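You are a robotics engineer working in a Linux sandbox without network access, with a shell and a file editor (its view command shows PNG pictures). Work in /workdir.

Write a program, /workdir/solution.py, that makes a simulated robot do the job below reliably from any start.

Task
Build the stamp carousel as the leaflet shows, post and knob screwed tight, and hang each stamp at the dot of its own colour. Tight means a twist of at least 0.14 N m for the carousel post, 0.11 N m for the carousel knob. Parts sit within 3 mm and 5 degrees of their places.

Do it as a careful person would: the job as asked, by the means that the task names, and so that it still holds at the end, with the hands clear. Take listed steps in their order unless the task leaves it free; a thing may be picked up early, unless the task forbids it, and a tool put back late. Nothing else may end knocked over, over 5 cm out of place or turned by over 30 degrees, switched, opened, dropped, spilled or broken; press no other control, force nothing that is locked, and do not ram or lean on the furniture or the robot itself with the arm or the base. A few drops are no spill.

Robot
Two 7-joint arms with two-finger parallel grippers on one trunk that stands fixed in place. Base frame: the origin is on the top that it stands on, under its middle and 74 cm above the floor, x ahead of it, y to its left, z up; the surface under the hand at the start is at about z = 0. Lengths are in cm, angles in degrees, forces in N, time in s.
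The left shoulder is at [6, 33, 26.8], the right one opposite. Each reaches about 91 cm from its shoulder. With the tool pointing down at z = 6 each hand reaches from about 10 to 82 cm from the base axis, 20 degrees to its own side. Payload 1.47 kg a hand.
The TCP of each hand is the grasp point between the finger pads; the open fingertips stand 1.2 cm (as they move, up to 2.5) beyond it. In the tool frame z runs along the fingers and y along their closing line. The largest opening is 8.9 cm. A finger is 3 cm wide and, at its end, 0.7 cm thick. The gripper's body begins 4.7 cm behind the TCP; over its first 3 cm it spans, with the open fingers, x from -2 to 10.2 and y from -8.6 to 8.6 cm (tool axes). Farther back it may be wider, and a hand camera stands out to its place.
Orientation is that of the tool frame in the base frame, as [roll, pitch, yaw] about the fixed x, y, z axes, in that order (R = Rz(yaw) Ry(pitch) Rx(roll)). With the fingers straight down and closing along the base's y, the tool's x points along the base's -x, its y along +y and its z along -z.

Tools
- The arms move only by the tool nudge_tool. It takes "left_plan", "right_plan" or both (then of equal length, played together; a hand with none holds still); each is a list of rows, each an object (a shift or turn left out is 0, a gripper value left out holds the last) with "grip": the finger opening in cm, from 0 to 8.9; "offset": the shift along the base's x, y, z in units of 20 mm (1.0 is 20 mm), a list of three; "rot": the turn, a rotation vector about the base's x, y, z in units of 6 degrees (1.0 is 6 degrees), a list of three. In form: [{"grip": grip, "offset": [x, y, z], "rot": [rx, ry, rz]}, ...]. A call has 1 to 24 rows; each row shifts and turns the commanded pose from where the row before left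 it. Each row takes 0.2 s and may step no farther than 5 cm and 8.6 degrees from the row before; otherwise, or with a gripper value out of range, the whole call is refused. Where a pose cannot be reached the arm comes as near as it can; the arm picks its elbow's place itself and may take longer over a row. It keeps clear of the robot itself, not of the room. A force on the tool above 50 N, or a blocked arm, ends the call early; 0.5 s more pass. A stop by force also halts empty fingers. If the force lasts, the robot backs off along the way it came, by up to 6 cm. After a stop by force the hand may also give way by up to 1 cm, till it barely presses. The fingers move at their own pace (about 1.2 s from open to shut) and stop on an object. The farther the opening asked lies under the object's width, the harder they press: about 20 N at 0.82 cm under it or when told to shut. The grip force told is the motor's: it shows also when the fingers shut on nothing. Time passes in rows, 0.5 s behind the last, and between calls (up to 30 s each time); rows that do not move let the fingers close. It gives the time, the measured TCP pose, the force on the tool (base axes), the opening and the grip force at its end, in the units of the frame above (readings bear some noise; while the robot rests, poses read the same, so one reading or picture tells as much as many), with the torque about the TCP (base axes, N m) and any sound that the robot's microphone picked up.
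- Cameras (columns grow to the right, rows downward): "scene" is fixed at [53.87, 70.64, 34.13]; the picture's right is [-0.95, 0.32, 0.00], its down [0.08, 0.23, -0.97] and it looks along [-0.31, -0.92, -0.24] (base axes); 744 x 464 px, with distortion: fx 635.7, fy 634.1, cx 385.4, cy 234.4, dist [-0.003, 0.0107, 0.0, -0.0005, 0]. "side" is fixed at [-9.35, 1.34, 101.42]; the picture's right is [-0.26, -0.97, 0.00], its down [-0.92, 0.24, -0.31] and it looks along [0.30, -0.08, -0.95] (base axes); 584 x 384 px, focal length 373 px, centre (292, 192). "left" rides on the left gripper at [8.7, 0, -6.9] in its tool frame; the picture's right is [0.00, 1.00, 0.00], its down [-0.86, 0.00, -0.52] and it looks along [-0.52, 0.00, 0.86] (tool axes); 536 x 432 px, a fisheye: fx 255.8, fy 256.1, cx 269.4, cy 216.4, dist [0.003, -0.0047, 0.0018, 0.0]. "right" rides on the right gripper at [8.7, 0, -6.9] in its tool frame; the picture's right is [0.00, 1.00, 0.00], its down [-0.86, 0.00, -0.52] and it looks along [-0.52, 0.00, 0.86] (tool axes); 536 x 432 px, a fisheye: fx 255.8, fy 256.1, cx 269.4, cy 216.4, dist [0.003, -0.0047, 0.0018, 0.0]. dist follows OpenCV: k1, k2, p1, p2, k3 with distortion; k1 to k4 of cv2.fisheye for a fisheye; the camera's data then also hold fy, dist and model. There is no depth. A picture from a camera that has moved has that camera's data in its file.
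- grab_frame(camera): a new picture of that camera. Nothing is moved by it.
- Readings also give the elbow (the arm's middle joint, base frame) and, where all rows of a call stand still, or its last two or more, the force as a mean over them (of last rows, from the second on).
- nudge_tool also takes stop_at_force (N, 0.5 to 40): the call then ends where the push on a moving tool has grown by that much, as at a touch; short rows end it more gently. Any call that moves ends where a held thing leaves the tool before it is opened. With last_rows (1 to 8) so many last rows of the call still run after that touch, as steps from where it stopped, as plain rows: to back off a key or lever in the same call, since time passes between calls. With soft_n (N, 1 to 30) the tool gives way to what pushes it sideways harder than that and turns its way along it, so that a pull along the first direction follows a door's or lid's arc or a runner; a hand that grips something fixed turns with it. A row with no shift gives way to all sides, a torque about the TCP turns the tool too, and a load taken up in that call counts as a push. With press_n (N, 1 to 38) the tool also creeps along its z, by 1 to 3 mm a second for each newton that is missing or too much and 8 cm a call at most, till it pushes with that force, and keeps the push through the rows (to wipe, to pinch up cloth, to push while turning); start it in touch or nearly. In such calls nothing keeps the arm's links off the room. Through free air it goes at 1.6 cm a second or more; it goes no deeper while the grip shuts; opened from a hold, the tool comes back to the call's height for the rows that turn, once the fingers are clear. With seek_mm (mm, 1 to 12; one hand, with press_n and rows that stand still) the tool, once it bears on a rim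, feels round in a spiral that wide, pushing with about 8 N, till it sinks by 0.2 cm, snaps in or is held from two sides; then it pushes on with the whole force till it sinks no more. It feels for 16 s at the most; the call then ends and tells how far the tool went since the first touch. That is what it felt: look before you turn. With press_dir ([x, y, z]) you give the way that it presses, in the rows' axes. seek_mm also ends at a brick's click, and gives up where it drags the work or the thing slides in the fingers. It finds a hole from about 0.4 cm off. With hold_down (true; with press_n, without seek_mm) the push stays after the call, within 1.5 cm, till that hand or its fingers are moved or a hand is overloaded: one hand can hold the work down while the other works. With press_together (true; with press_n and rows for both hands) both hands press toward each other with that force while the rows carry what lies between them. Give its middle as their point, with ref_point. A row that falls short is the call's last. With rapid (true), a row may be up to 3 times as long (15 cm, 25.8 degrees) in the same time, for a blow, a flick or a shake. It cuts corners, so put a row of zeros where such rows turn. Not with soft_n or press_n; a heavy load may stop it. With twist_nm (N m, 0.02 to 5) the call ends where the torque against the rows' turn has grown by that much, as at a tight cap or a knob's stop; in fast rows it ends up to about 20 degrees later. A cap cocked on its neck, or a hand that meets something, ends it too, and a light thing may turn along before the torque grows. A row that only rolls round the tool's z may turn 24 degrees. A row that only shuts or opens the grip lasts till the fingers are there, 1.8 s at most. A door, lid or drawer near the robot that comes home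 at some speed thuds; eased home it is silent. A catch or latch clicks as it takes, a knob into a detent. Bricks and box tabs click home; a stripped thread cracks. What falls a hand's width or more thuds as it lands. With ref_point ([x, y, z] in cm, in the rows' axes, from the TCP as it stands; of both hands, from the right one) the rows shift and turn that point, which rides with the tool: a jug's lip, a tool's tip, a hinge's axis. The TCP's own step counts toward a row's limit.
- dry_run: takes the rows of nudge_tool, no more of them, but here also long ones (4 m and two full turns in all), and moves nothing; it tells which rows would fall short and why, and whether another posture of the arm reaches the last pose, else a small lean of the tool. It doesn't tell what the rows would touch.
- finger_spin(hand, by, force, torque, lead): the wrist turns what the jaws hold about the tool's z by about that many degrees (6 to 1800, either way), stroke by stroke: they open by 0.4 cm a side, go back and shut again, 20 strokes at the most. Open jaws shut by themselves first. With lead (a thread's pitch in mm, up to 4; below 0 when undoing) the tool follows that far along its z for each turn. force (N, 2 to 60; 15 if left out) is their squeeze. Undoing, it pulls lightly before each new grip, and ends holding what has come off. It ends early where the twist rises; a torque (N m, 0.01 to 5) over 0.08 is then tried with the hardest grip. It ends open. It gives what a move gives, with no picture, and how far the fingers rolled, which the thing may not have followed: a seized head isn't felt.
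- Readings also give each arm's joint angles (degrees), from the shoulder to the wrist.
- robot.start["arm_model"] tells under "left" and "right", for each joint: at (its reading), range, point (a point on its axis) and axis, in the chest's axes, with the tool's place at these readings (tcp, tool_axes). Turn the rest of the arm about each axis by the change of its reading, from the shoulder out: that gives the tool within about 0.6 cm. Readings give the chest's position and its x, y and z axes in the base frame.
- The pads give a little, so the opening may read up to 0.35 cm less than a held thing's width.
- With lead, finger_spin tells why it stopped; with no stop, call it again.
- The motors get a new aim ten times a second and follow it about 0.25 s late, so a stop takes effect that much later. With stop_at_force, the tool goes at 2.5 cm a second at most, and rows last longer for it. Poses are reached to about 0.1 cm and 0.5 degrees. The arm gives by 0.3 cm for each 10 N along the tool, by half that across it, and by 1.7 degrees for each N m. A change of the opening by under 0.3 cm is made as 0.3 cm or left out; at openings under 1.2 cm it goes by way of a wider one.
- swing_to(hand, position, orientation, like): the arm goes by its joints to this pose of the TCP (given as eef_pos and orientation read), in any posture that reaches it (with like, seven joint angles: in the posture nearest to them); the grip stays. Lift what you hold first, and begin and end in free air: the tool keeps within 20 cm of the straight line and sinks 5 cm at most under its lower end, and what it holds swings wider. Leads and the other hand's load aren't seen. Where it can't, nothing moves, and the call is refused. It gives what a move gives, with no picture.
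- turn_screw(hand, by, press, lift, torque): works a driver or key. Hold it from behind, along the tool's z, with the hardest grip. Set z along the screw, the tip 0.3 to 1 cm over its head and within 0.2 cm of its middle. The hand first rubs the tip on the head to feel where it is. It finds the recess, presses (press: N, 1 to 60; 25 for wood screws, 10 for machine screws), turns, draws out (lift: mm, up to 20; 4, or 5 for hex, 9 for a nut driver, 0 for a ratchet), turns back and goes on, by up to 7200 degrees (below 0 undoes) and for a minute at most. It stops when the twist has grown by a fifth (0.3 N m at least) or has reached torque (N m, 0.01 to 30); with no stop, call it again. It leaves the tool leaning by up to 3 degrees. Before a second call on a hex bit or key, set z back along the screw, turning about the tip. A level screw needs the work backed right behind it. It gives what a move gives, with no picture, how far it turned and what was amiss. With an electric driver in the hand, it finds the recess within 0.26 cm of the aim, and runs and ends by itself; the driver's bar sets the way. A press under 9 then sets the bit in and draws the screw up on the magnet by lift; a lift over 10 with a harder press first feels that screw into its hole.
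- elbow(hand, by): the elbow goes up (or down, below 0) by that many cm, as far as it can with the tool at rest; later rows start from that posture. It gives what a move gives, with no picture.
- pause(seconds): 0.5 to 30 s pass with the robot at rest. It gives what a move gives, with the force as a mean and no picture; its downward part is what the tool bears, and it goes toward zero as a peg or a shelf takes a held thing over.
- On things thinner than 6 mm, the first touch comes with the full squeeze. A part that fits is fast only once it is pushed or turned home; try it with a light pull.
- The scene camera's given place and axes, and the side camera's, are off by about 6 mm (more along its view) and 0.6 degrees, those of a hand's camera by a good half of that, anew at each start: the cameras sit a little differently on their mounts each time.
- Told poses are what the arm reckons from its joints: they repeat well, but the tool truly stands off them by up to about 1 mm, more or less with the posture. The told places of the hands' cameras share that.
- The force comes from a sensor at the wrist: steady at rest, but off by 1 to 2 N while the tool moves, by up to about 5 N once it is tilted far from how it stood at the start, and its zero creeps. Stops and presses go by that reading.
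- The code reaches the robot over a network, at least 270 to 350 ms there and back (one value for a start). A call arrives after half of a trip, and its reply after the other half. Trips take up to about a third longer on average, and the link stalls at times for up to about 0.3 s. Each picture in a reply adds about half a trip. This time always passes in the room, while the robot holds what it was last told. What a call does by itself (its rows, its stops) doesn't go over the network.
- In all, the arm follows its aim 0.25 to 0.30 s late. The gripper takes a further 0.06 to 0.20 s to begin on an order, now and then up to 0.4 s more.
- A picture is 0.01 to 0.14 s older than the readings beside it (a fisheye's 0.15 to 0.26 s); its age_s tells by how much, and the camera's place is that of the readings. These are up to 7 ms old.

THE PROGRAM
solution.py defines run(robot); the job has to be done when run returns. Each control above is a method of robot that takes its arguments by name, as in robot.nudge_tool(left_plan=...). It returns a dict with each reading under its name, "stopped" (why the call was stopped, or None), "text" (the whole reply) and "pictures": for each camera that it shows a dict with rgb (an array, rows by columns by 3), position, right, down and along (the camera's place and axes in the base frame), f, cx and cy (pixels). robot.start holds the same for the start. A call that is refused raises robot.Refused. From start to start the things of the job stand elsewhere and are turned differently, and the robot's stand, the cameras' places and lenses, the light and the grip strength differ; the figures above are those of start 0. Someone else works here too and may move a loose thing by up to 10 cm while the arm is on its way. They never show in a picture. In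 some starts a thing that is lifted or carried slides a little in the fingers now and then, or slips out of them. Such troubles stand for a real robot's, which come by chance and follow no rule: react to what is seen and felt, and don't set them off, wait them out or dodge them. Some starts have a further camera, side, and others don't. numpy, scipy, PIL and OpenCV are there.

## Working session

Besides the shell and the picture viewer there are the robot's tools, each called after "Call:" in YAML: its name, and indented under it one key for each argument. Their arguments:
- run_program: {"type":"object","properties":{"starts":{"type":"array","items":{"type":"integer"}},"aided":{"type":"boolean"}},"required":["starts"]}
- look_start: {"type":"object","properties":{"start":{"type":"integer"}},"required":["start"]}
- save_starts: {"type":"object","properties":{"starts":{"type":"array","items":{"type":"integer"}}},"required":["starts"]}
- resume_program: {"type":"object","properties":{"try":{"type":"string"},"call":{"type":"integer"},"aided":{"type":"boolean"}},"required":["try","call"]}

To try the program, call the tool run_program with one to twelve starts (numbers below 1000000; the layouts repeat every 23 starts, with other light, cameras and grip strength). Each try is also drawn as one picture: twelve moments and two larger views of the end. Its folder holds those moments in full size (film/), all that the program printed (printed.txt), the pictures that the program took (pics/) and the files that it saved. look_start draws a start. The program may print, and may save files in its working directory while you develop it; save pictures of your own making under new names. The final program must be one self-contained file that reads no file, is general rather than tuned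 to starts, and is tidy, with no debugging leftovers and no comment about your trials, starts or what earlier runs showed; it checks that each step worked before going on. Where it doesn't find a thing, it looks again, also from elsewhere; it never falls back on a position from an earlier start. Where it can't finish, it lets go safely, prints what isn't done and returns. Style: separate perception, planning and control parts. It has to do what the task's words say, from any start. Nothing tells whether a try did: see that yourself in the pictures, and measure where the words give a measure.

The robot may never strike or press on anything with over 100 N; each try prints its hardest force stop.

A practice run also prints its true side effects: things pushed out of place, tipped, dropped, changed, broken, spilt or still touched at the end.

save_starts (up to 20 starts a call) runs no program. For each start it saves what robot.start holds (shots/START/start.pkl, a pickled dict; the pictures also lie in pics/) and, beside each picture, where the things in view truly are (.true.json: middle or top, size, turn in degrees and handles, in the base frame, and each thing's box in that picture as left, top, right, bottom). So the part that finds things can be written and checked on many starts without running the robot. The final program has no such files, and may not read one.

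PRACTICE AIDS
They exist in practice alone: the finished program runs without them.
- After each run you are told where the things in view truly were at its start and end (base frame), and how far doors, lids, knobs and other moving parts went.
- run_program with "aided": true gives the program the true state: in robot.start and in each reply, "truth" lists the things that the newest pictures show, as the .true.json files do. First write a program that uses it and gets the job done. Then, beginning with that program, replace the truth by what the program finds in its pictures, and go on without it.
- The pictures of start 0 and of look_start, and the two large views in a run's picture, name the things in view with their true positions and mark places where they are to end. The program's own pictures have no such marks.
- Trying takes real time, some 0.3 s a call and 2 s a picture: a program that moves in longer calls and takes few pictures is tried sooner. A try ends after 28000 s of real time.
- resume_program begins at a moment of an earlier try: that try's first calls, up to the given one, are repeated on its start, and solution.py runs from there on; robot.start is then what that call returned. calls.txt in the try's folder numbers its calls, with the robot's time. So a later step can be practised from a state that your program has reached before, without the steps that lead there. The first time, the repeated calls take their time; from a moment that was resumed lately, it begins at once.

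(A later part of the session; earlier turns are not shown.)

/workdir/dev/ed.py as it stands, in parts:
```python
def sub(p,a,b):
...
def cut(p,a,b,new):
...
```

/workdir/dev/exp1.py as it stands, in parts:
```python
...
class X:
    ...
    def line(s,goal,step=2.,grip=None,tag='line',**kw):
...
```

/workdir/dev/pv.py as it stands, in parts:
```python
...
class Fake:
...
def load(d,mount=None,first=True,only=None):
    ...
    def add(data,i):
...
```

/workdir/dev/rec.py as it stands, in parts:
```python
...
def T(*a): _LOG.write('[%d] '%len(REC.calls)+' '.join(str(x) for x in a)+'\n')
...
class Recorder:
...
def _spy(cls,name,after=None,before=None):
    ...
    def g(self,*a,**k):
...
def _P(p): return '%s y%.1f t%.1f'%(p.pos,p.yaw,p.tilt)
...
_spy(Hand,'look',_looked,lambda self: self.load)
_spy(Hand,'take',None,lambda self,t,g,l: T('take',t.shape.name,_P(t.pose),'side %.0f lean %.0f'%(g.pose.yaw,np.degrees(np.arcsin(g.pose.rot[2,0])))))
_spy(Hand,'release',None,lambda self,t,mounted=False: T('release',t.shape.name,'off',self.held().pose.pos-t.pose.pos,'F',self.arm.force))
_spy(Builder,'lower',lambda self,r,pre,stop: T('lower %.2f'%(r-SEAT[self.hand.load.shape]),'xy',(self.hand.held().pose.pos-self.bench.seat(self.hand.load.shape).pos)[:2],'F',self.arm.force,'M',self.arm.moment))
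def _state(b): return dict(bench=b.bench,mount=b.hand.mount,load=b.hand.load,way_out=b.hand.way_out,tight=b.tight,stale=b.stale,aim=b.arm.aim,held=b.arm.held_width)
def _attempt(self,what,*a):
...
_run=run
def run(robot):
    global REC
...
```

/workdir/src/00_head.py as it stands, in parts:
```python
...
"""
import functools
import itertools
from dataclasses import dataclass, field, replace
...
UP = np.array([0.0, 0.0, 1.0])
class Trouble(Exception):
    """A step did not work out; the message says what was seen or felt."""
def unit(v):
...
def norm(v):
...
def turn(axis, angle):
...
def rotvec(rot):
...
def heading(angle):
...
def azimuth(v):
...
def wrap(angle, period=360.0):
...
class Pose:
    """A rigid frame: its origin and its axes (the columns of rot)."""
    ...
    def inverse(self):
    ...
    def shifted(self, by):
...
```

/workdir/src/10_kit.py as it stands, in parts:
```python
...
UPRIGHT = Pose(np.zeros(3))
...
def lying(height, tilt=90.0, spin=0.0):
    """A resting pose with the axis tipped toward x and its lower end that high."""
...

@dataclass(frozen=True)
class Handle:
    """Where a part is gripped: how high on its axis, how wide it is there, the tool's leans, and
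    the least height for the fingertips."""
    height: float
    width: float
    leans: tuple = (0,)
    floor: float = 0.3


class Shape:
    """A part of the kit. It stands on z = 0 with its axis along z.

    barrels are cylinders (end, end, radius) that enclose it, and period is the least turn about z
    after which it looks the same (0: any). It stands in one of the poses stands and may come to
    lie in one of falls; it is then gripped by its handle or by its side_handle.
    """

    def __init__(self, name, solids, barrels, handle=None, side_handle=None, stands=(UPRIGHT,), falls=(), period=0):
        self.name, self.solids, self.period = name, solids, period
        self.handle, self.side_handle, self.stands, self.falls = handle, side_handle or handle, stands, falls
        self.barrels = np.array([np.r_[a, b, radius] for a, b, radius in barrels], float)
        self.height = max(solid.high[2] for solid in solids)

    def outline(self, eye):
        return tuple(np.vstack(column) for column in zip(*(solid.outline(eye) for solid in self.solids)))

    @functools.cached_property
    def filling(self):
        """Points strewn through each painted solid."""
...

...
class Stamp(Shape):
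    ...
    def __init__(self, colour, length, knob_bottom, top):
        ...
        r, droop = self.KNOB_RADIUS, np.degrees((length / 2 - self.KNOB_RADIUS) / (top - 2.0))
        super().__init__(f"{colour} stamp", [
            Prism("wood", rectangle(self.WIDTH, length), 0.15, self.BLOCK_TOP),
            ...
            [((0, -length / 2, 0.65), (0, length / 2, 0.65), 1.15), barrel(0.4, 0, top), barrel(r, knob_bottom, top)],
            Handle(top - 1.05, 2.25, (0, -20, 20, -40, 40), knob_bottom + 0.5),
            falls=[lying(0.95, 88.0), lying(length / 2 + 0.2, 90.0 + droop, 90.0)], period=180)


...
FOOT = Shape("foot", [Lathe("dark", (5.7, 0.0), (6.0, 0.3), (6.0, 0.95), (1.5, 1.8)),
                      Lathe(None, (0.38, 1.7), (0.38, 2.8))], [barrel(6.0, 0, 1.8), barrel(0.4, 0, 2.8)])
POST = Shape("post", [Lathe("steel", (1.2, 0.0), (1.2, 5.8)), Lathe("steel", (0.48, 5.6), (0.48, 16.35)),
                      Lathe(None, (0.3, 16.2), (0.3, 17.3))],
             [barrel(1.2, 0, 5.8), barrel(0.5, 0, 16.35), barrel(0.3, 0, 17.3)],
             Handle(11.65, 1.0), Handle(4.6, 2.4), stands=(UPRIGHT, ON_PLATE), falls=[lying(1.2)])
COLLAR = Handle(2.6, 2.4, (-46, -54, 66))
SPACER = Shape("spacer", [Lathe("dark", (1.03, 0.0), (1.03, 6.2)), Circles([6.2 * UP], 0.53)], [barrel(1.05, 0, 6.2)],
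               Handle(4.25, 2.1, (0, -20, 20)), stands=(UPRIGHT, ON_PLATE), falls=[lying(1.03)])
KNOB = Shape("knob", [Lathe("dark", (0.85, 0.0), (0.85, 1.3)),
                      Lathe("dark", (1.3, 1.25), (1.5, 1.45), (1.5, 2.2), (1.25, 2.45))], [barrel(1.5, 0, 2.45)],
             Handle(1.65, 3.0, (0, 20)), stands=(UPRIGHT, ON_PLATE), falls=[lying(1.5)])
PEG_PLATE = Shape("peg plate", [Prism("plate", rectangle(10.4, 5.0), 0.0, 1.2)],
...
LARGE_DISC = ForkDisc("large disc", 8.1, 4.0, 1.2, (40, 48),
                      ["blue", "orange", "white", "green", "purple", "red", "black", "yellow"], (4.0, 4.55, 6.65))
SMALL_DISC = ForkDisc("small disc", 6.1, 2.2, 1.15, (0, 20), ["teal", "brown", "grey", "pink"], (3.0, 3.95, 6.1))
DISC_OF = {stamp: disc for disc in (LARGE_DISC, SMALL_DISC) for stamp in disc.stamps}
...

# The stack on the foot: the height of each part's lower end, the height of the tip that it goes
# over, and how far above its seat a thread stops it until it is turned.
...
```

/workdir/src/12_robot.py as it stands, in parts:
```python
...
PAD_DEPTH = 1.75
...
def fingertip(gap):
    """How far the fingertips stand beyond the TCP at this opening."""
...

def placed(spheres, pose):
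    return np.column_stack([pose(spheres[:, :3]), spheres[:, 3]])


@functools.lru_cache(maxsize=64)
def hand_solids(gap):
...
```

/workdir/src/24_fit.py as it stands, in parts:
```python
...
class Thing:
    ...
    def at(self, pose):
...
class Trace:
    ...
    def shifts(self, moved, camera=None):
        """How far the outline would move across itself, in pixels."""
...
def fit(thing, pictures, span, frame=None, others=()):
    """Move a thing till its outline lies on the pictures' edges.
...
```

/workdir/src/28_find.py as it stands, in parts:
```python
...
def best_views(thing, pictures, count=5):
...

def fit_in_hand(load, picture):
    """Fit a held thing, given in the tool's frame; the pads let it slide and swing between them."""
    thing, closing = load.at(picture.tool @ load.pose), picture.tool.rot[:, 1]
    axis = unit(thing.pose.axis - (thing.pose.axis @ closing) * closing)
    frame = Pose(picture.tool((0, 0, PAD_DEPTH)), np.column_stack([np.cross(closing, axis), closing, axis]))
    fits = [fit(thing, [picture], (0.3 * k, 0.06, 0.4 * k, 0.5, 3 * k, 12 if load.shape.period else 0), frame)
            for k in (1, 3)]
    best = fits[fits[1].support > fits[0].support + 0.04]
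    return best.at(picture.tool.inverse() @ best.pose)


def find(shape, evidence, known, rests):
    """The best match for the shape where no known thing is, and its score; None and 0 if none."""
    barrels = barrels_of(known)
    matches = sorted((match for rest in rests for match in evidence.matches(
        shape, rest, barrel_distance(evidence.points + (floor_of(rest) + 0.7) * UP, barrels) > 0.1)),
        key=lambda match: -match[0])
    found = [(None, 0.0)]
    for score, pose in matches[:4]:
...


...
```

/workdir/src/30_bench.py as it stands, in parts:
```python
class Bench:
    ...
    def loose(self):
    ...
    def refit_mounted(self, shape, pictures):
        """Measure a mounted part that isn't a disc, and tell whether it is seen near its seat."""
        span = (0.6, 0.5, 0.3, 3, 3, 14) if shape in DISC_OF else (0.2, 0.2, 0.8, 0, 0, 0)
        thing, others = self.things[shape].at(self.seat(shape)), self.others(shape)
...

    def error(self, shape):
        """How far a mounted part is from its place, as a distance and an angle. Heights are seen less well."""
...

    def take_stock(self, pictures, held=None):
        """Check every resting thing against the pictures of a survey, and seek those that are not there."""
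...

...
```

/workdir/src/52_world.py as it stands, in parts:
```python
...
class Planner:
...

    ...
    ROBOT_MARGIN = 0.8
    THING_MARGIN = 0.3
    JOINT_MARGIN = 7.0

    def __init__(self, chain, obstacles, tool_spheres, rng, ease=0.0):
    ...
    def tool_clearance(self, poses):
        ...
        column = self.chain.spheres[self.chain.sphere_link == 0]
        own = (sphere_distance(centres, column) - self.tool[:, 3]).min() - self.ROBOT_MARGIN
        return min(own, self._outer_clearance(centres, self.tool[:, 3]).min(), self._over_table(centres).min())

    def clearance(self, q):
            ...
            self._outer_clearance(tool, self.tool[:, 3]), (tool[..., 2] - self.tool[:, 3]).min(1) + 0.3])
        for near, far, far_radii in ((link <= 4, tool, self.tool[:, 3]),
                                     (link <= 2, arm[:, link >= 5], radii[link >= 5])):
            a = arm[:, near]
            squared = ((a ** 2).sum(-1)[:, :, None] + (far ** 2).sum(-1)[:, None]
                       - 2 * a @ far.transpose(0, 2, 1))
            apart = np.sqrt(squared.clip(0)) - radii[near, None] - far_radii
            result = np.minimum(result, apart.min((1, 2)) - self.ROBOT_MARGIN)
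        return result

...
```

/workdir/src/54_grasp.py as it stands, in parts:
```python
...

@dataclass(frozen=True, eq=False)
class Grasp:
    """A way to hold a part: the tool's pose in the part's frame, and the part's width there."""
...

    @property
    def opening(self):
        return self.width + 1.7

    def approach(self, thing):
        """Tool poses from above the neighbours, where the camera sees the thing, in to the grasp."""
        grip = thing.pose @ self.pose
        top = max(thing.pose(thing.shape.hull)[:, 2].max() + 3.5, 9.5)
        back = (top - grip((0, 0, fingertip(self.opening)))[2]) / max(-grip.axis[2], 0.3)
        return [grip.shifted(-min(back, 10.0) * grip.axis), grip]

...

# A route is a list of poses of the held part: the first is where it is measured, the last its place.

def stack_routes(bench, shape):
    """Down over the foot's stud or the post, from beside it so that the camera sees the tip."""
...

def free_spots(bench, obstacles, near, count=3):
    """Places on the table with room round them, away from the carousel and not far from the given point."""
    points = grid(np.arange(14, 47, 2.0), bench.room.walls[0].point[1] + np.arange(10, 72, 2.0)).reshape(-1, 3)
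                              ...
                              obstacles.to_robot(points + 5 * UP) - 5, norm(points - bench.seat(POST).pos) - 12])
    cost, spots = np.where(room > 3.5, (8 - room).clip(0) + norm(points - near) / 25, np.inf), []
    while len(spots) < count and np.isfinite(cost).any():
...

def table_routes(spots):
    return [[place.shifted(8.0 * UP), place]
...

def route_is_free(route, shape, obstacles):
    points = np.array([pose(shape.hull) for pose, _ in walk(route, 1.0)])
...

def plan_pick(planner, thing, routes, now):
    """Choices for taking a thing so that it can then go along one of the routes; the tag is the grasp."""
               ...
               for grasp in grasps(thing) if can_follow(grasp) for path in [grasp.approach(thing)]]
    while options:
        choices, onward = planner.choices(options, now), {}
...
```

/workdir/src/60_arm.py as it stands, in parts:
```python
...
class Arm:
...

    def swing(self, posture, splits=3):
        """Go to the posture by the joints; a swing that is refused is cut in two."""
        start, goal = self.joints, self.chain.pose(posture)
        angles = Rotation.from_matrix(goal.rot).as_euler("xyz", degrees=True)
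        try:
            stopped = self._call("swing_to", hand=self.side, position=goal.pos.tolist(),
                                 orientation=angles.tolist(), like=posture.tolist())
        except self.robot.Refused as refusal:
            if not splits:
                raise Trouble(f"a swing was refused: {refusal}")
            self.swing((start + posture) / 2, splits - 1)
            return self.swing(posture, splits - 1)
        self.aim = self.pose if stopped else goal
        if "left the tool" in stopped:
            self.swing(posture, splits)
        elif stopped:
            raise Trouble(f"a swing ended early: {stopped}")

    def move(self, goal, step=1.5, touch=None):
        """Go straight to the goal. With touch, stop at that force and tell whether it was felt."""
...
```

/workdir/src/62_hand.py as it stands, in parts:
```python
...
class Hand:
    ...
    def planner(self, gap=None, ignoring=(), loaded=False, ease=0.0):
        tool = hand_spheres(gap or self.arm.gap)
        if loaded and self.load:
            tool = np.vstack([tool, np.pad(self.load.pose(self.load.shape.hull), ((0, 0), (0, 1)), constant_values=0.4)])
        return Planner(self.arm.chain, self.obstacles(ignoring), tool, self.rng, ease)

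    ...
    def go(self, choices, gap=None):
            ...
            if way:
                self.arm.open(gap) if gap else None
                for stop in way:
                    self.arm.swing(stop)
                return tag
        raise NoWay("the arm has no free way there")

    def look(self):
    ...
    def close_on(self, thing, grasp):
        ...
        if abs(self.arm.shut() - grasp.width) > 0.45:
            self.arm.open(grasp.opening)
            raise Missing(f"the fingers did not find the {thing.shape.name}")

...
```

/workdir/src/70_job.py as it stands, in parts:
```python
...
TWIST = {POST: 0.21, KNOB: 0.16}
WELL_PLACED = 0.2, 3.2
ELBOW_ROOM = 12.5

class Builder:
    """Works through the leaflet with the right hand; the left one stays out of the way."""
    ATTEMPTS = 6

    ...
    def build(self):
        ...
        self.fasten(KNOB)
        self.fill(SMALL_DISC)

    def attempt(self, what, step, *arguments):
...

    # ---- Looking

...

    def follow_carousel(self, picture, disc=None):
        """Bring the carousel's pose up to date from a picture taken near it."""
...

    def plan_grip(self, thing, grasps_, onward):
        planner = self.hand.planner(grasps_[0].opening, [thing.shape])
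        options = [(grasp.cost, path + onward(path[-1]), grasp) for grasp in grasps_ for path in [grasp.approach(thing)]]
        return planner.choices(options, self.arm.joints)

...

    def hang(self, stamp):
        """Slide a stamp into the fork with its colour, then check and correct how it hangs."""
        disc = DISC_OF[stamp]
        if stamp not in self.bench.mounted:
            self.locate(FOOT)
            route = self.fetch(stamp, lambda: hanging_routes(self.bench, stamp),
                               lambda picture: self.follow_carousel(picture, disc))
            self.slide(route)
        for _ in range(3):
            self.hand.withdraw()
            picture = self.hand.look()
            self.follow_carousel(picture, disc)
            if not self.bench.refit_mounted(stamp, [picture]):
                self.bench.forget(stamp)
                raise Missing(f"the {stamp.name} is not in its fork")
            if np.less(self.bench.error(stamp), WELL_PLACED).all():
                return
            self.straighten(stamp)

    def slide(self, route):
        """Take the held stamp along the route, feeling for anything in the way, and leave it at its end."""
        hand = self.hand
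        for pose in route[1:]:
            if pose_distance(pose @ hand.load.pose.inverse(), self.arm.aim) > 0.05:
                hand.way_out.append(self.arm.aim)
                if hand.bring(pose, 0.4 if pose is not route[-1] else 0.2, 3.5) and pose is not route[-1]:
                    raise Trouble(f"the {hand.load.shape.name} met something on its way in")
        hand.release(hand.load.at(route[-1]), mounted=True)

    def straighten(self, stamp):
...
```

```bash
cd /workdir && cp -r src /tmp/src_bak1 && cat > dev/e.py <<'EOF'
from ed import *
# ---- kit
cut('src/10_kit.py','@dataclass(frozen=True)\nclass Handle','    def outline','''@dataclass(frozen=True)
class Handle:
    """Where a part is gripped: how high on its axis, how wide it is there, the tool's leans, the
    least height for the fingertips, and the sides that the hand's camera may be on."""
    height: float
    width: float
    leans: tuple = (0,)
    floor: float = 0.3
    sides: tuple = tuple(range(0, 360, 15))


class Shape:
    """A part of the kit. It stands on z = 0 with its axis along z.

    barrels are cylinders (end, end, radius) that enclose it, and period is the least turn about z
    after which it looks the same (0: any). It stands in one of the poses stands and is gripped by
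    its handle; it may come to lie in one of falls and is then gripped by one of its side_handles.
    """

    def __init__(self, name, solids, barrels, handle=None, side_handles=(), stands=(UPRIGHT,), falls=(), period=0):
        self.name, self.solids, self.period = name, solids, period
        self.handle, self.side_handles, self.stands, self.falls = handle, side_handles or [handle], stands, falls
        self.barrels = np.array([np.r_[a, b, radius] for a, b, radius in barrels], float)
        self.height = max(solid.high[2] for solid in solids)

''')
sub('src/10_kit.py','''        super().__init__(f"{colour} stamp", [''','''        knob = Handle(top - 1.05, 2.25, (0, -20, 20, -40, 40, -55, 55), knob_bottom + 0.5)
        super().__init__(f"{colour} stamp", [''')
sub('src/10_kit.py','''            Handle(top - 1.05, 2.25, (0, -20, 20, -40, 40), knob_bottom + 0.5),
''','''            knob, [knob, Handle(0.7, self.WIDTH, sides=(90, 270)), Handle(0.7, length, sides=(0, 180))],
''')
sub('src/10_kit.py','Handle(11.65, 1.0), Handle(4.6, 2.4), stands','Handle(11.65, 1.0), [Handle(4.6, 2.4)], stands')
sub('src/10_kit.py','falls=[lying(1.5)])','falls=[lying(1.5), lying(2.45, 180.0)])')
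cut('src/10_kit.py','# The stack on the foot',None,'''# The stack on the foot: the height of each part's lower end, and of the tip that it goes over.
SEAT = {POST: 1.8, LARGE_DISC: 7.6, SPACER: 9.8, SMALL_DISC: 16.0, KNOB: 18.3}
TIP = {shape: FOOT.height if shape is POST else SEAT[POST] + POST.height for shape in SEAT}
''')
sub('src/12_robot.py','''def placed(spheres, pose):
    return np.column_stack([pose(spheres[:, :3]), spheres[:, 3]])


''','')
# ---- perception
cut('src/28_find.py','def fit_in_hand','def find(','''def fit_in_hand(load, picture):
    """Fit a held thing, given in the tool's frame.

    One picture says little about depth, so the thing is taken to sit as it was gripped, but for a
    small slide along its axis, unless the picture plainly shows it elsewhere between the pads.
    """
    shape, thing, closing = load.shape, load.at(picture.tool @ load.pose), picture.tool.rot[:, 1]
    axis = unit(thing.pose.axis - (thing.pose.axis @ closing) * closing)
    frame = Pose(picture.tool((0, 0, PAD_DEPTH)), np.column_stack([np.cross(closing, axis), closing, axis]))
    swing, spin = min(3.0, 14.0 / max(shape.handle.height, shape.radius)), 12 if shape.period else 0
    near = fit(thing, [picture], (0.3 if shape in DISC_OF.values() else 0, 0.06, 0.4, 0.5, swing, spin), frame)
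    far = fit(thing, [picture], (0.9, 0.06, 1.2, 0.5, 9, spin), frame)
    slid = far.support > near.support + 0.15 and norm(far.pose(shape.hull) - near.pose(shape.hull)).max() > 0.45
    best = far if slid else near
    return best.at(picture.tool.inverse() @ best.pose) if best.support > 0.35 else replace(load, support=best.support)


''')
sub('src/30_bench.py','span = (0.6, 0.5, 0.3, 3, 3, 14) if','span = (0.7, 0.4, 0.05, 2, 2, 16) if')
cut('src/30_bench.py','    def error','    def take_stock','''    def sits_well(self, stamp, distance, angle):
        """Whether a stamp was last seen in its fork, within that distance and angle of its place."""
        if stamp not in self.mounted:
            return False
        seat, thing = self.seat(stamp), self.things[stamp]
        return (norm(thing.middle - thing.at(seat).middle) < distance
                and norm(rotvec(thing.pose.rot @ seat.rot.T)) < angle)

''')
# ---- planning
sub('src/52_world.py','''    THING_MARGIN = 0.3
''','''    THING_MARGIN = 0.3
    OWN_MARGIN = 2.4
''')
sub('src/52_world.py','self.tool[:, 3]).min() - self.ROBOT_MARGIN\n','self.tool[:, 3]).min() - self.OWN_MARGIN\n')
sub('src/52_world.py','''        for near, far, far_radii in ((link <= 4, tool, self.tool[:, 3]),
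                                     (link <= 2, arm[:, link >= 5], radii[link >= 5])):
''','''        margins = np.where(link <= 2, self.OWN_MARGIN, self.ROBOT_MARGIN)
        for near, far, far_radii in ((link <= 4, tool, self.tool[:, 3]),
                                     (link <= 2, arm[:, link >= 5], radii[link >= 5] - 1.6)):
''')
sub('src/52_world.py','''            apart = np.sqrt(squared.clip(0)) - radii[near, None] - far_radii
            result = np.minimum(result, apart.min((1, 2)) - self.ROBOT_MARGIN)
''','''            apart = np.sqrt(squared.clip(0)) - (radii + margins)[near, None] - far_radii
            result = np.minimum(result, apart.min((1, 2)))
''')
cut('src/54_grasp.py','@dataclass(frozen=True, eq=False)\nclass Grasp','# A route is a list','''def opening_for(width):
    return width + 1.7


@dataclass(frozen=True, eq=False)
class Grasp:
    """A way to hold a part: the tool's pose in the part's frame, the part's width there, and the
    shifts by which the part is then brought clear."""
    pose: Pose
    width: float
    cost: float = 0.0
    exit: tuple = ()

    def approach(self, thing):
        """Tool poses from above the neighbours, where the camera sees the thing, in to the grasp."""
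        grip = thing.pose @ self.pose
        top = max(thing.hull[:, 2].max() + 3.5, 9.5)
        back = (top - grip((0, 0, fingertip(opening_for(self.width))))[2]) / max(-grip.axis[2], 0.3)
        return [grip.shifted(-min(back, 10.0) * grip.axis), grip]

    def path(self, thing):
        above, grip = self.approach(thing)
        return [above, grip, *(grip.shifted(shift) for shift in self.exit)]


def grasp_at(thing, handle, side, lean, cost):
    """The grasp that has the handle as low on the pads as may be; side and lean are in the part's frame."""
    rot, up = tool_rotation(side, lean), thing.pose.rot[2]
    up = unit(up - (up @ rot[:, 1]) * rot[:, 1])
    pose = Pose(handle.height * UP - rot @ (-1.4 * up @ rot[:, 0], 0, PAD_DEPTH), rot)
    corners = pose([(x, y * (handle.width / 2 + 1), fingertip(handle.width)) for x in (-1.5, 1.5) for y in (-1, 1)])
    too_low = max(0.3 - thing.pose(corners)[:, 2].min(), thing.stands * (handle.floor - corners[:, 2].min()), 0)
    return Grasp(pose.shifted(too_low * up), handle.width, cost)


def grasps(thing, handle):
    """The ways to take a thing by a handle. One that lies is best taken aslant, so that it can be stood up."""
    if thing.stands:
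        half = 1 / 60 if thing.shape in DISC_OF else 0
        return [grasp_at(thing, handle, side, lean, abs(lean - handle.leans[0]) / 15 + half * abs(wrap(side, 180)))
                for side in handle.sides for lean in handle.leans]
    return [grasp_at(thing, handle, side, lean, max(abs(lean), 180 - tool.tilt) / 15 + 8 * abs(tool.rot[2, 1]))
            for side in handle.sides for lean in range(-180, 180, 15)
            for tool in [thing.pose @ Pose(np.zeros(3), tool_rotation(side, lean))]
            if tool.tilt > 115 and abs(tool.rot[2, 1]) < 0.3]


def exits(thing, obstacles, post):
    """Shifts that bring a thing clear: straight up, or else first to a side, best away from the post."""
    def room(points):
        return np.minimum.reduce([obstacles.to_things(points), obstacles.to_room(points), obstacles.to_robot(points)])

    def is_free(shifts):
        way = np.array([pose(thing.hull) for pose, _ in walk([UPRIGHT, *map(Pose, shifts)], 0.4)])
        core = thing.pose(np.linspace(0, thing.shape.height, 16)[:, None] * UP) + shifts[-1]
        return (room(way) > room(thing.hull).clip(None, 0.3) - 0.15).all() and room(core).min() > 0.6

    rise, away = max(8.0 - thing.hull[:, 2].min(), 1.0), azimuth(thing.middle - post)
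    upward = [((rise + more) * UP,) for more in (0, 6, 12)]
    sideways = [(first * UP, first * UP + aside, max(rise, first) * UP + aside)
                for aside in 5 * heading(away + np.array([0, 45, -45, 90, -90, 135, -135, 180])) for first in (3, 0.8)]
    return [*itertools.islice(filter(is_free, upward), 1), *filter(is_free, sideways)] or upward[:1]


''')
sub('src/54_grasp.py','''def free_spots(bench, obstacles, near, count=3):
    """Places on the table with room round them, away from the carousel and not far from the given point."""''','''def free_spots(bench, obstacles, near, radius, count=3):
    """Places on the table with that much room, away from the carousel and not far from the given point."""''')
sub('src/54_grasp.py','np.where(room > 3.5, (8 - room).clip(0) +','np.where(room > radius + 1, (radius + 6 - room).clip(0) +')
cut('src/54_grasp.py','def table_routes','def route_is_free','''def table_routes(spots, shape, rests):
    """Down onto one of the spots, to rest there in one of the given ways."""
    spins = range(0, 360, 180 if shape.period else 90)
    rests = [rest @ Pose.upright(0, 0, yaw=spin) for rest in rests for spin in (spins if rest.tilt else [0])]
    centred = [rest.shifted(-rest(shape.height / 2 * UP) * (1, 1, 0)) for rest in rests]
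    return [[place.shifted(8.0 * UP), place] for spot in spots for rest in centred
            for yaw in range(0, 360, 45) for place in [Pose.upright(*spot, yaw) @ rest]]


def tool_path(route, hold, shape):
    """The tool's poses along a route, given the held part's pose in the tool's frame."""
    path = [pose @ hold.inverse() for pose in route]
    if shape in SEAT and len(route) > 2:
        path[0] = path[0].shifted(-BESIDE[shape] * heading(path[0].yaw))
    return path


''')
sub('src/54_grasp.py','''def stack_routes''','''BESIDE = {POST: 6.5, LARGE_DISC: 9.2, SPACER: 2.1, SMALL_DISC: 0.0, KNOB: 2.6}


def stack_routes''')
cut('src/54_grasp.py','def plan_pick','    while options','''def plan_pick(planner, thing, handle, ways_clear, routes, now):
    """Choices for taking a thing so that it can then go along one of the routes; the tag is the grasp."""
    def can_follow(grasp):
        return any(planner.tool_clearance(tool_path(route, grasp.pose.inverse(), thing.shape)) > 0 for route in routes)

    def with_exit(grasp):
        whole = (replace(grasp, exit=shifts, cost=grasp.cost + len(shifts) - 1) for shifts in ways_clear)
        return next((grasp for grasp in whole if planner.tool_clearance(grasp.path(thing)) > 0), None)

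    open_grasps = [grasp for grasp in grasps(thing, handle) if planner.tool_clearance(grasp.path(thing)) > 0]
    options = [(grasp.cost, grasp.path(thing), grasp) for grasp in map(with_exit, filter(can_follow, open_grasps)) if grasp]
''')
sub('src/24_fit.py','''    @property
    def stands(self):''','''    @property
    def hull(self):
        return self.pose(self.shape.hull)

    @property
    def handles(self):
        return [self.shape.handle] if self.stands else self.shape.side_handles

    @property
    def stands(self):''')
sub('src/28_find.py','norm(far.pose(shape.hull) - near.pose(shape.hull))','norm(far.hull - near.hull)')
# ---- control
cut('src/60_arm.py','    def swing','    def move','''    def swing(self, posture, splits=3):
        """Go to the posture by the joints and tell whether the robot would; a refused swing is cut in two."""
        start, goal = self.joints, self.chain.pose(posture)
        angles = Rotation.from_matrix(goal.rot).as_euler("xyz", degrees=True)
        try:
            stopped = self._call("swing_to", hand=self.side, position=goal.pos.tolist(),
                                 orientation=angles.tolist(), like=posture.tolist())
        except self.robot.Refused:
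            return splits > 0 and self.swing((start + posture) / 2, splits - 1) and self.swing(posture, splits - 1)
        self.aim = self.pose if stopped else goal
        if stopped and "left the tool" not in stopped:
            raise Trouble(f"a swing ended early: {stopped}")
        return not stopped or self.swing(posture, splits)

''')
sub('src/60_arm.py','''        elif stopped:
            raise Trouble(f"a move ended early: {stopped}")
''','''        elif stopped or pose_distance(self.pose, goal) > 1.0:
            self.aim = self.pose
            raise Trouble(f"a move ended early: {stopped or 'it fell short'}")
''')
sub('src/62_hand.py','''        if loaded and self.load:
            tool = np.vstack([tool, np.pad(self.load.pose(self.load.shape.hull), ((0, 0), (0, 1)), constant_values=0.4)])
''','''        if loaded and self.load:
            tool = np.vstack([tool, np.pad(self.load.hull, ((0, 0), (0, 1)), constant_values=0.4)])
''')
sub('src/62_hand.py','''            if way:
                self.arm.open(gap) if gap else None
                for stop in way:
                    self.arm.swing(stop)
                return tag
''','''            if way and gap:
                self.arm.open(gap)
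            if way and all(self.arm.swing(stop) for stop in way):
                return tag
''')
cut('src/62_hand.py','            self.arm.open(grasp.opening)\n            raise Missing(f"the fingers did not',None,'''            self.arm.open(opening_for(grasp.width))
            raise Missing(f"the fingers did not find the {thing.shape.name}")

    def take(self, thing, grasp):
        """Grip a thing and bring it clear; if it is stuck, leave it."""
        self.close_on(thing, grasp)
        grip = self.arm.aim
        self.bench.forget(thing.shape)
        self.load, self.arm.held_width = thing.at(grasp.pose.inverse()), self.arm.gap
        for shift in grasp.exit:
            self.way_out = [grip.shifted(shift + 3 * UP)]
            if self.arm.move(grip.shifted(shift), 1.0, 9.0):
                self.release(self.held())
                raise Missing(f"the {thing.shape.name} is stuck")
        self.way_out = []

    def bring(self, pose, step=1.5, touch=None):
        """Move the held part straight to the pose; with touch, tell whether it met something."""
        return self.arm.move(pose @ self.load.pose.inverse(), step, touch)

    def held(self):
        return self.load.at(self.arm.pose @ self.load.pose)

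    def lower(self, height, step):
        """Let the held part down to that height, and tell whether it met something on the way."""
        drop = (self.arm.aim @ self.load.pose).pos[2] - height
        return drop > 0 and self.arm.move(self.arm.aim.shifted(-drop * UP), step, 4.0)

    def is_caught(self):
        """Rock the held part just clear of what it rests on, and feel whether it is held from both sides."""
        middle, pushes = self.arm.aim.shifted(0.05 * UP), []
        side = unit(middle.rot[:, 1] * (1, 1, 0))
        self.arm.move(middle)
        for shift in (0.18, -0.18):
            self.arm.move(middle.shifted(shift * side))
            self.arm.rest()
            pushes.append(self.arm.force @ side)
        self.arm.move(middle)
        return pushes[1] - pushes[0] > 1.5

    def release(self, thing, mounted=False):
        """Let go of the held part, which now rests as the given thing."""
        grasp = Grasp(thing.pose.inverse() @ self.arm.aim, self.arm.gap)
        self.load, self.way_out = None, grasp.approach(thing)[:1]
        self.bench.put(thing, mounted)
        self.arm.open(opening_for(grasp.width))
''')
# ---- job
J='src/70_job.py'
sub(J,'''WELL_PLACED = 0.2, 3.2
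''','''# Where a thread is felt for, from where it was seen: along the tool's x and along its closing line.
PROBES = [(0, 0), (0.25, 0), (-0.25, 0), (0, 0.2), (0, -0.2), (0.5, 0), (-0.5, 0), (0.25, 0.2), (-0.25, -0.2),
          (0.25, -0.2), (-0.25, 0.2), (0.75, 0), (-0.75, 0)]
# How near its place a stamp has to be seen, as a distance and an angle: when just hung, and later.
WELL_PLACED, STILL_PLACED = (0.2, 3.5), (0.26, 4.5)
''')
sub(J,'    ATTEMPTS = 6','    ATTEMPTS = 8')
sub(J,'''        self.fill(SMALL_DISC)
''','''        self.fill(SMALL_DISC, LARGE_DISC)
''')
cut(J,'    def fill','    # ---- Looking','''    def fill(self, *discs):
        """Hang the stamps crosswise, so that the carousel stays in balance, till all are seen in place."""
        stamps = [disc.stamps[k] for disc in discs for k in STAMP_ORDER[disc]]
        for _ in range(3):
            for stamp in stamps:
                if not self.bench.sits_well(stamp, *STILL_PLACED):
                    with contextlib.suppress(Trouble):
                        self.attempt(f"hang the {stamp.name}", self.hang, stamp)
            self.attempt("inspect the stamps", self.inspect, discs)
            if all(self.bench.sits_well(stamp, *STILL_PLACED) for stamp in stamps):
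                return
        raise Trouble("not all stamps would go to their places")

    def undone(self):
        missing = [shape for shape in SEAT if shape not in self.bench.mounted]
        missing += [stamp for stamp in DISC_OF if not self.bench.sits_well(stamp, *STILL_PLACED)]
        return ([f"{shape.name} not in place" for shape in missing]
                + [f"{shape.name} not tight" for shape in TWIST if shape not in self.tight])

    def finish(self):
        """Put down what the hand still holds, and take the hand away."""
        self.attempt("put a part down", self.empty_hand)
        self.attempt("take the hand away", self.hand.view, self.bench.room.walls[0].point + (0, 30, 0), 50, (180, 90))

''')
cut(J,'    def follow_carousel','    def plan_grip','''    def follow_carousel(self, pictures, disc=None):
        """Bring the carousel's pose up to date from pictures taken near it."""
        if not self.bench.refit_carousel(pictures, disc):
            raise Missing("the carousel is no longer in its place")

    def check_mounted(self, shape, pictures):
        """Measure a part on the carousel; if the pictures don't show it there, it is lost."""
        is_disc = shape in STAMP_ORDER
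        if not is_disc:
            self.follow_carousel(pictures, DISC_OF.get(shape))
        if not (self.bench.refit_carousel(pictures, shape) if is_disc else self.bench.refit_mounted(shape, pictures)):
            self.bench.forget(shape)
            raise Missing(f"the {shape.name} is not on the carousel")

    def views_round(self, point, distance, sides, lean):
        """Pictures of a point from those of the sides that the camera can get to."""
        pictures = []
        for side in sides:
            with contextlib.suppress(NoWay):
                pictures.append(self.hand.view(point, distance, [side], lean))
        return pictures

    def inspect(self, discs):
        """Look at the hanging stamps from all round."""
        self.empty_hand()
        middle = self.locate(FOOT).pose((0, 0, np.mean([SEAT[disc] for disc in discs]) - 1.5))
        pictures = self.views_round(middle, 23, range(0, 360, 60), -15)
        for disc in discs:
            self.follow_carousel(pictures, disc)
            for stamp in self.bench.mounted.intersection(disc.stamps):
                if not self.bench.refit_mounted(stamp, best_views(self.bench.things[stamp], pictures, 3)):
                    self.bench.forget(stamp)

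    # ---- Carrying

    def reach_for(self, shape, plan):
        """Bring the open hand over the thing and check its place. Returns the thing and the grasp."""
        for _ in range(3):
            fresh = self.stale
            before = self.locate(shape)
            self.hand.withdraw()
            choices = plan(before)
            grasp = self.hand.go(choices, opening_for(choices[0][2].width) if choices else None)
            pictures = [self.hand.look()]
            if shape in self.bench.mounted:
                self.follow_carousel(pictures, DISC_OF.get(shape))
                there = shape not in DISC_OF or self.bench.refit_mounted(shape, pictures)
            else:
                there = self.bench.refit(shape, pictures)
            gone = [] if fresh else self.bench.gone(pictures[0]) if there else [shape]
            if gone:
                raise Missing(f"the {gone[0].name} is no longer in its place")
            if pose_distance(before.pose, self.bench.things[shape].pose) < 1.2:
                return self.bench.things[shape], grasp
        raise Trouble(f"the {shape.name} does not stay in its place")

    def pick(self, shape, routes):
        """Take a part in a way that suits one of the routes that the function gives."""
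        def plan(thing):
            ways_clear = exits(thing, self.hand.obstacles([shape]), self.bench.things[FOOT].pose.pos)
            free = self.free(shape, routes())
            plans = (plan_pick(self.hand.planner(opening_for(handle.width), [shape]), thing, handle,
                               ways_clear, free, self.arm.joints) for handle in thing.handles)
            return next(filter(None, plans), [])

        if shape in DISC_OF:
            self.read_label(shape)
        self.hand.take(*self.reach_for(shape, plan))

    def free(self, shape, routes):
        obstacles = self.hand.obstacles([shape, FOOT, *self.bench.mounted])
        return [route for route in routes if route_is_free(route, shape, obstacles)]

    def carry(self, routes, follow):
        """Bring the held part to the start of a route and measure it there. Returns the route."""
        hand, shape = self.hand, self.hand.load.shape
        for _ in range(3):
            self.locate(FOOT)
            hand.withdraw()
            planner, options = hand.planner(opening_for(self.arm.gap), ease=0.4), self.free(shape, routes())
            route = options[hand.go(plan_place(planner, shape, hand.load.pose, options, self.arm.joints))]
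            start = self.arm.aim
            follow([hand.look()])
            route = min(routes(), key=lambda other: pose_distance(other[-1], route[-1]))
            if pose_distance(tool_path(route, hand.load.pose, shape)[0], start) < 2.5:
                hand.way_out = [start]
                return route
        raise Trouble(f"the {shape.name} or its place does not keep still")

    def fetch(self, shape, routes, follow):
        """Get the part to the start of a route. If there is no way, prepare for a better grip."""
        if self.hand.load and self.hand.load.shape is not shape:
            self.empty_hand()
        try:
            if not self.hand.load:
                self.pick(shape, routes)
            return self.carry(routes, follow)
        except NoWay:
            self.set_aside(shape)
            self.make_room()
            raise

    def set_aside(self, shape):
        """Put a part on a free spot of the table: upright if the hand can do that, else lying."""
        def check(pictures):
            if self.bench.gone(pictures[0]):
                raise Missing("something near the free spot has moved")

        hand = self.hand
        near = (hand.held() if hand.load else self.locate(shape)).middle * (1, 1, 0)
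        for rests, size in (([UPRIGHT], shape.radius), (shape.falls, shape.height / 2 + 1)):
            spots = free_spots(self.bench, hand.obstacles([shape]), near, max(size, 2.5))
            routes = functools.partial(table_routes, spots, shape, rests)
            with contextlib.suppress(NoWay):
                if not hand.load:
                    self.pick(shape, routes)
                place = self.carry(routes, check)[-1]
                if hand.bring(place.shifted(1.5 * UP), 0.5, 5.0):
                    raise Missing("the free spot is taken")
                hand.bring(place.shifted(-0.3 * UP), 0.08, 2.5)
                return hand.release(hand.load.at(place))
        raise NoWay(f"the {shape.name} can't be moved to a free spot")

    def empty_hand(self):
        if self.hand.load:
            self.set_aside(self.hand.load.shape)

    def make_room(self):
        """Move the parts that stand where the carousel and the hand will need the room."""
        self.empty_hand()
        centre = self.locate(FOOT).pose.pos
        for shape in self.bench.loose():
            if shape not in (POST, LARGE_DISC) and norm((self.locate(shape).middle - centre)[:2]) < ELBOW_ROOM:
                self.set_aside(shape)

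    # ---- The stack

    def stack(self, shape):
        """Put a part down over the stud or the post, as far as it goes without turning."""
        hand = self.hand
        self.locate(FOOT)
        if shape in self.bench.mounted:
            return
        _, entry, seat = self.fetch(shape, lambda: stack_routes(self.bench, shape), self.follow_carousel)
        self.arm.settle(entry @ hand.load.pose.inverse())
        hand.way_out.append(self.arm.aim)
        if not (self.catch_thread(shape) if shape in LEAD else self.slip_over(shape)):
            raise Trouble(f"the {shape.name} does not go down to its seat")
        hand.release(hand.load.at(seat), mounted=True)
        if shape not in LEAD:
            hand.withdraw()
            self.check_mounted(shape, [hand.look()])

    def slip_over(self, shape):
        """Lower a part along the post, slowly at its tip and at the end, and tell whether it came to its seat."""
        seat, before = SEAT[shape], np.inf
        for _ in range(4):
            for height, step in ((TIP[shape] - 1.5, 0.12), (seat + 0.9, 0.4), (seat - 0.4, 0.1)):
                if self.hand.lower(height, step):
                    break
            height = self.hand.held().pose.pos[2]
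            if height < seat + 0.3 or before - 0.1 < height < seat + 1.0:
                return True
            before = height
            self.arm.seek(6.0)
        return False

    def catch_thread(self, shape):
        """Set a part on its thread, at one place after another till it is felt to be caught."""
        entry = self.arm.aim
        for offset in PROBES:
            self.arm.settle(entry.shifted(turn(UP, azimuth(entry.rot[:, 1]) - 90) @ (*offset, 0)))
            bears = self.hand.lower(SEAT[shape], 0.08)
            if bears and self.hand.held().pose.pos[2] > TIP[shape] + 0.4:
                bears = self.hand.lower(SEAT[shape], 0.08)
            if bears and self.hand.is_caught():
                return True
            self.arm.move(self.arm.aim.shifted((entry.pos - self.arm.aim.pos) * UP))
        return False

    def screw(self, shape):
        """Spin a part down its thread from above; what the rod can't take of the twist goes in by the collar."""
        def from_above(thing):
            upright = [grasp for grasp in grasps(thing, shape.handle) if grasp.pose.tilt > 179]
            return self.plan_grip(thing, upright, lambda grip: [])

        if self.arm.aim.tilt < 177 or norm((self.arm.aim.pos - self.bench.seat(shape).pos)[:2]) > 0.25:
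            self.hand.close_on(*self.reach_for(shape, from_above))
        for _ in range(5):
            seated, tight = self.arm.spin(900, LEAD[shape], TWIST[shape])
            self.hand.way_out = [self.arm.aim.shifted(9.0 * UP)]
            if seated:
                break
        else:
            raise Trouble(f"the {shape.name} turns without coming to its seat")
        if not (tight and shape is KNOB):
            self.wrench(shape, COLLAR if shape is POST else shape.handle)
        self.tight.add(shape)

''')
sub(J,'''        planner = self.hand.planner(grasps_[0].opening, [thing.shape])
        options = [(grasp.cost, path + onward(path[-1]), grasp) for grasp in grasps_ for path in [grasp.approach(thing)]]
''','''        planner = self.hand.planner(opening_for(grasps_[0].width), [thing.shape])
        options = [(grasp.cost, path + onward(path[-1]), grasp) for grasp in grasps_ for path in [grasp.path(thing)]]
''')
sub(J,'self.arm.open(grasp.opening)','self.arm.open(opening_for(grasp.width))')
cut(J,'    def hang','def run(','''    def hang(self, stamp):
        """Slide a stamp into the fork with its colour and check how it hangs, in doubt from two sides."""
        self.locate(FOOT)
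        if self.bench.sits_well(stamp, *WELL_PLACED):
            return
        self.slide(self.fetch(stamp, lambda: hanging_routes(self.bench, stamp),
                              lambda pictures: self.follow_carousel(pictures, DISC_OF[stamp])))
        self.hand.withdraw()
        pictures, seat = [self.hand.look()], self.bench.seat(stamp)
        self.follow_carousel(pictures, DISC_OF[stamp])
        if not (self.bench.refit_mounted(stamp, pictures) and self.bench.sits_well(stamp, *WELL_PLACED)):
            self.check_mounted(stamp, pictures + self.views_round(seat(3 * UP), 17, seat.yaw + np.array([-35, 35]), -15))
        if not self.bench.sits_well(stamp, *WELL_PLACED):
            raise Trouble(f"the {stamp.name} hangs off its place")

    def slide(self, route):
        """Take the held stamp along the route, feeling for anything in the way, and leave it at its end."""
        hand = self.hand
        for pose in route[1:-1]:
            if pose_distance(pose @ hand.load.pose.inverse(), self.arm.aim) > 0.05:
                hand.way_out.append(self.arm.aim)
                if hand.bring(pose, 0.4, 3.5) and hand.bring(pose, 0.2, 3.5):
                    raise Trouble(f"the {hand.load.shape.name} met something on its way in")
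        if hand.bring(route[-1], 0.2, 3.5) and hand.held().pose.pos[2] > route[-1].pos[2] + 0.25:
            hand.bring(route[-1], 0.1, 3.5)
        hand.release(hand.load.at(route[-1]), mounted=True)


''')
sub('src/00_head.py','import functools\n','import contextlib\nimport functools\n')
# ---- recorder
sub('dev/rec.py',"lambda self,t,g,l: T('take',t.shape.name,_P(t.pose),'side %.0f lean %.0f'%(g.pose.yaw,np.degrees(np.arcsin(g.pose.rot[2,0])))))","lambda self,t,g: T('take',t.shape.name,_P(t.pose),'side %.0f lean %.0f w %.1f exit %d'%(g.pose.yaw,np.degrees(np.arctan2(g.pose.rot[2,0],-g.pose.rot[2,2])),g.width,len(g.exit))))")
cut('dev/rec.py',"_spy(Builder,'lower'","def _state","""_spy(Hand,'lower',lambda self,r,pre,h,st: r and T('lower %.2f'%(self.held().pose.pos[2]-SEAT[self.load.shape]),'xy',(self.held().pose.pos-self.bench.seat(self.load.shape).pos)[:2],'F',self.arm.force))
_spy(Hand,'is_caught',lambda self,r,pre: T('caught',r,[c['right_contact_force'] for n,k,c in REC.calls[-5:] if n=='pause']))
""")
EOF
python3 dev/e.py && python3 dev/build.py dev/rec.py && cat dev/t_plan.py; grep -n "truth" dev/*.py | head
```

```text
2294 lines
from pv import *
BY={s.name:s for s in KIT}
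def builder(n,s):
    L=pickle.load(open(folder(n,s)+'/log.pkl','rb')); b=Builder(Fake(L['start'])); last=[c for _,_,c in L['calls'] if 'right_eef_pos' in c][-1]
    b.arm.reading=b.idle.arm.reading=last; d=pickle.load(open(f'/tmp/bench{s}.pkl','rb')); B=b.bench; B.room,B.clutter=d['room'],d['clutter']
    for k,(p,l) in d['things'].items(): B.put(Thing(BY[k],p,label=l))
    return b
def desc(g): return '%d/%d'%(round(g.pose.yaw),round(np.degrees(np.arcsin(g.pose.rot[2,0]))))
if __name__=='__main__':
  for n,s in SETS[int(sys.argv[1]):int(sys.argv[2])]:
    b=builder(n,s); B=b.bench; out=[]; t0=time.time(); now=b.arm.joints
    def pick(shape,routes):
        global now
        pl=b.hand.planner(shape.handle.width+1.7,[shape]); ch=plan_pick(pl,B.things[shape],b.free(shape,routes),now)
        if not ch:
            ch=plan_pick(pl,B.things[shape],b.free(shape,b.spare_routes(shape,B.things[shape].pose.pos)),now)
            return '%s NONE at %s d%.0f wall %.0f -> %s'%(shape.name[:5],B.things[shape].pose.pos[:2].round(),norm(B.things[shape].pose.pos-(6,-33,0)),B.room.walls[0].distance(B.things[shape].pose.pos),desc(ch[0][2]) if ch else 'NEVER')
        w=b.hand.planner(shape.handle.width+1.7).way(now,ch[0][1]); now=ch[0][1]
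        return '%s %s %.1f%s'%(shape.name[:3],desc(ch[0][2]),ch[0][0],'' if w and len(w)<4 else ' way%s'%(w and len(w)))
    c=B.things[FOOT].pose.pos
    for sh in B.loose():
        p=B.things[sh].pose(sh.hull)
        if norm((B.things[sh].middle-c)[:2])<ELBOW_ROOM and sh is not POST:
            r=b.spare_routes(sh,B.things[sh].pose.pos); out.append('aside:'+pick(sh,r)); B.put(B.things[sh].at(r[0][-1]))
    for sh in [POST,LARGE_DISC,*[LARGE_DISC.stamps[k] for k in STAMP_ORDER[LARGE_DISC]],SPACER,SMALL_DISC,KNOB,*SMALL_DISC.stamps]:
        out.append(pick(sh,stack_routes(B,sh) if sh in SEAT else hanging_routes(B,sh))); B.forget(sh); B.put(Thing(sh,B.seat(sh)),True)
        if sh is POST:
            t=B.things[POST]; sw=lambda g,a:g.turned(turn(UP,-a),t.pose.pos)
            ch=b.plan_grip(t,grasps(t,COLLAR),lambda g:[sw(g,12),sw(g,24)]); out.append('collar '+(desc(ch[0][2])+' %.1f'%ch[0][0] if ch else 'NONE'))
    print(s,'%.0fs'%(time.time()-t0),' | '.join(out))
dev/cam.py:43:def truth(s):
dev/exp1.py:15:        print(tag,'t',t['clock'],t[h+'_eef_pos'],'err',(e.pos-s.cmd.pos).round(2),rotvec(e.rot@s.cmd.rot.T).round(1),'F',t[h+'_contact_force'],'M',t[h+'_moment'],'gap',t[h+'_finger_gap'],t[h+'_finger_force'],s.q().round(),t['stopped'] or '',{k:v for k,v in t.items() if not k.startswith(('left_','right_','chest','clock','text','stopped','pictures','truth','right joints','left joints'))} or '')
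dev/exp1.py:61:    r=x.r.grab_frame(camera=cam); x.T=getattr(x,'T',{}); x.T.update({t['name']:t for t in r['truth']}); return x.T
dev/feas.py:2:from cam import start,truth
dev/feas.py:22:    S=start(s); T=truth(s); K=Chain(S['arm_model']['right'],np.array(S['chest position']))
dev/map.py:2:def truth(s):
dev/map.py:10:        T=truth(s)
dev/pv.py:3:from cam import hs,vs,truth,start
dev/pv.py:43:    for n,t in truth(s).items():
dev/rec.py:19:                T('  ~',name,'seek' if 'seek_mm' in kw else '',(r.get('stopped') or '')[:70],'heard',r.get('heard'),r.get('right_eef_pos'),r.get('right_contact_force'),{k:v for k,v in c.items() if not k.startswith(('left_','right_','chest','pictures','stopped','truth','heard','right joints','clock'))})
```

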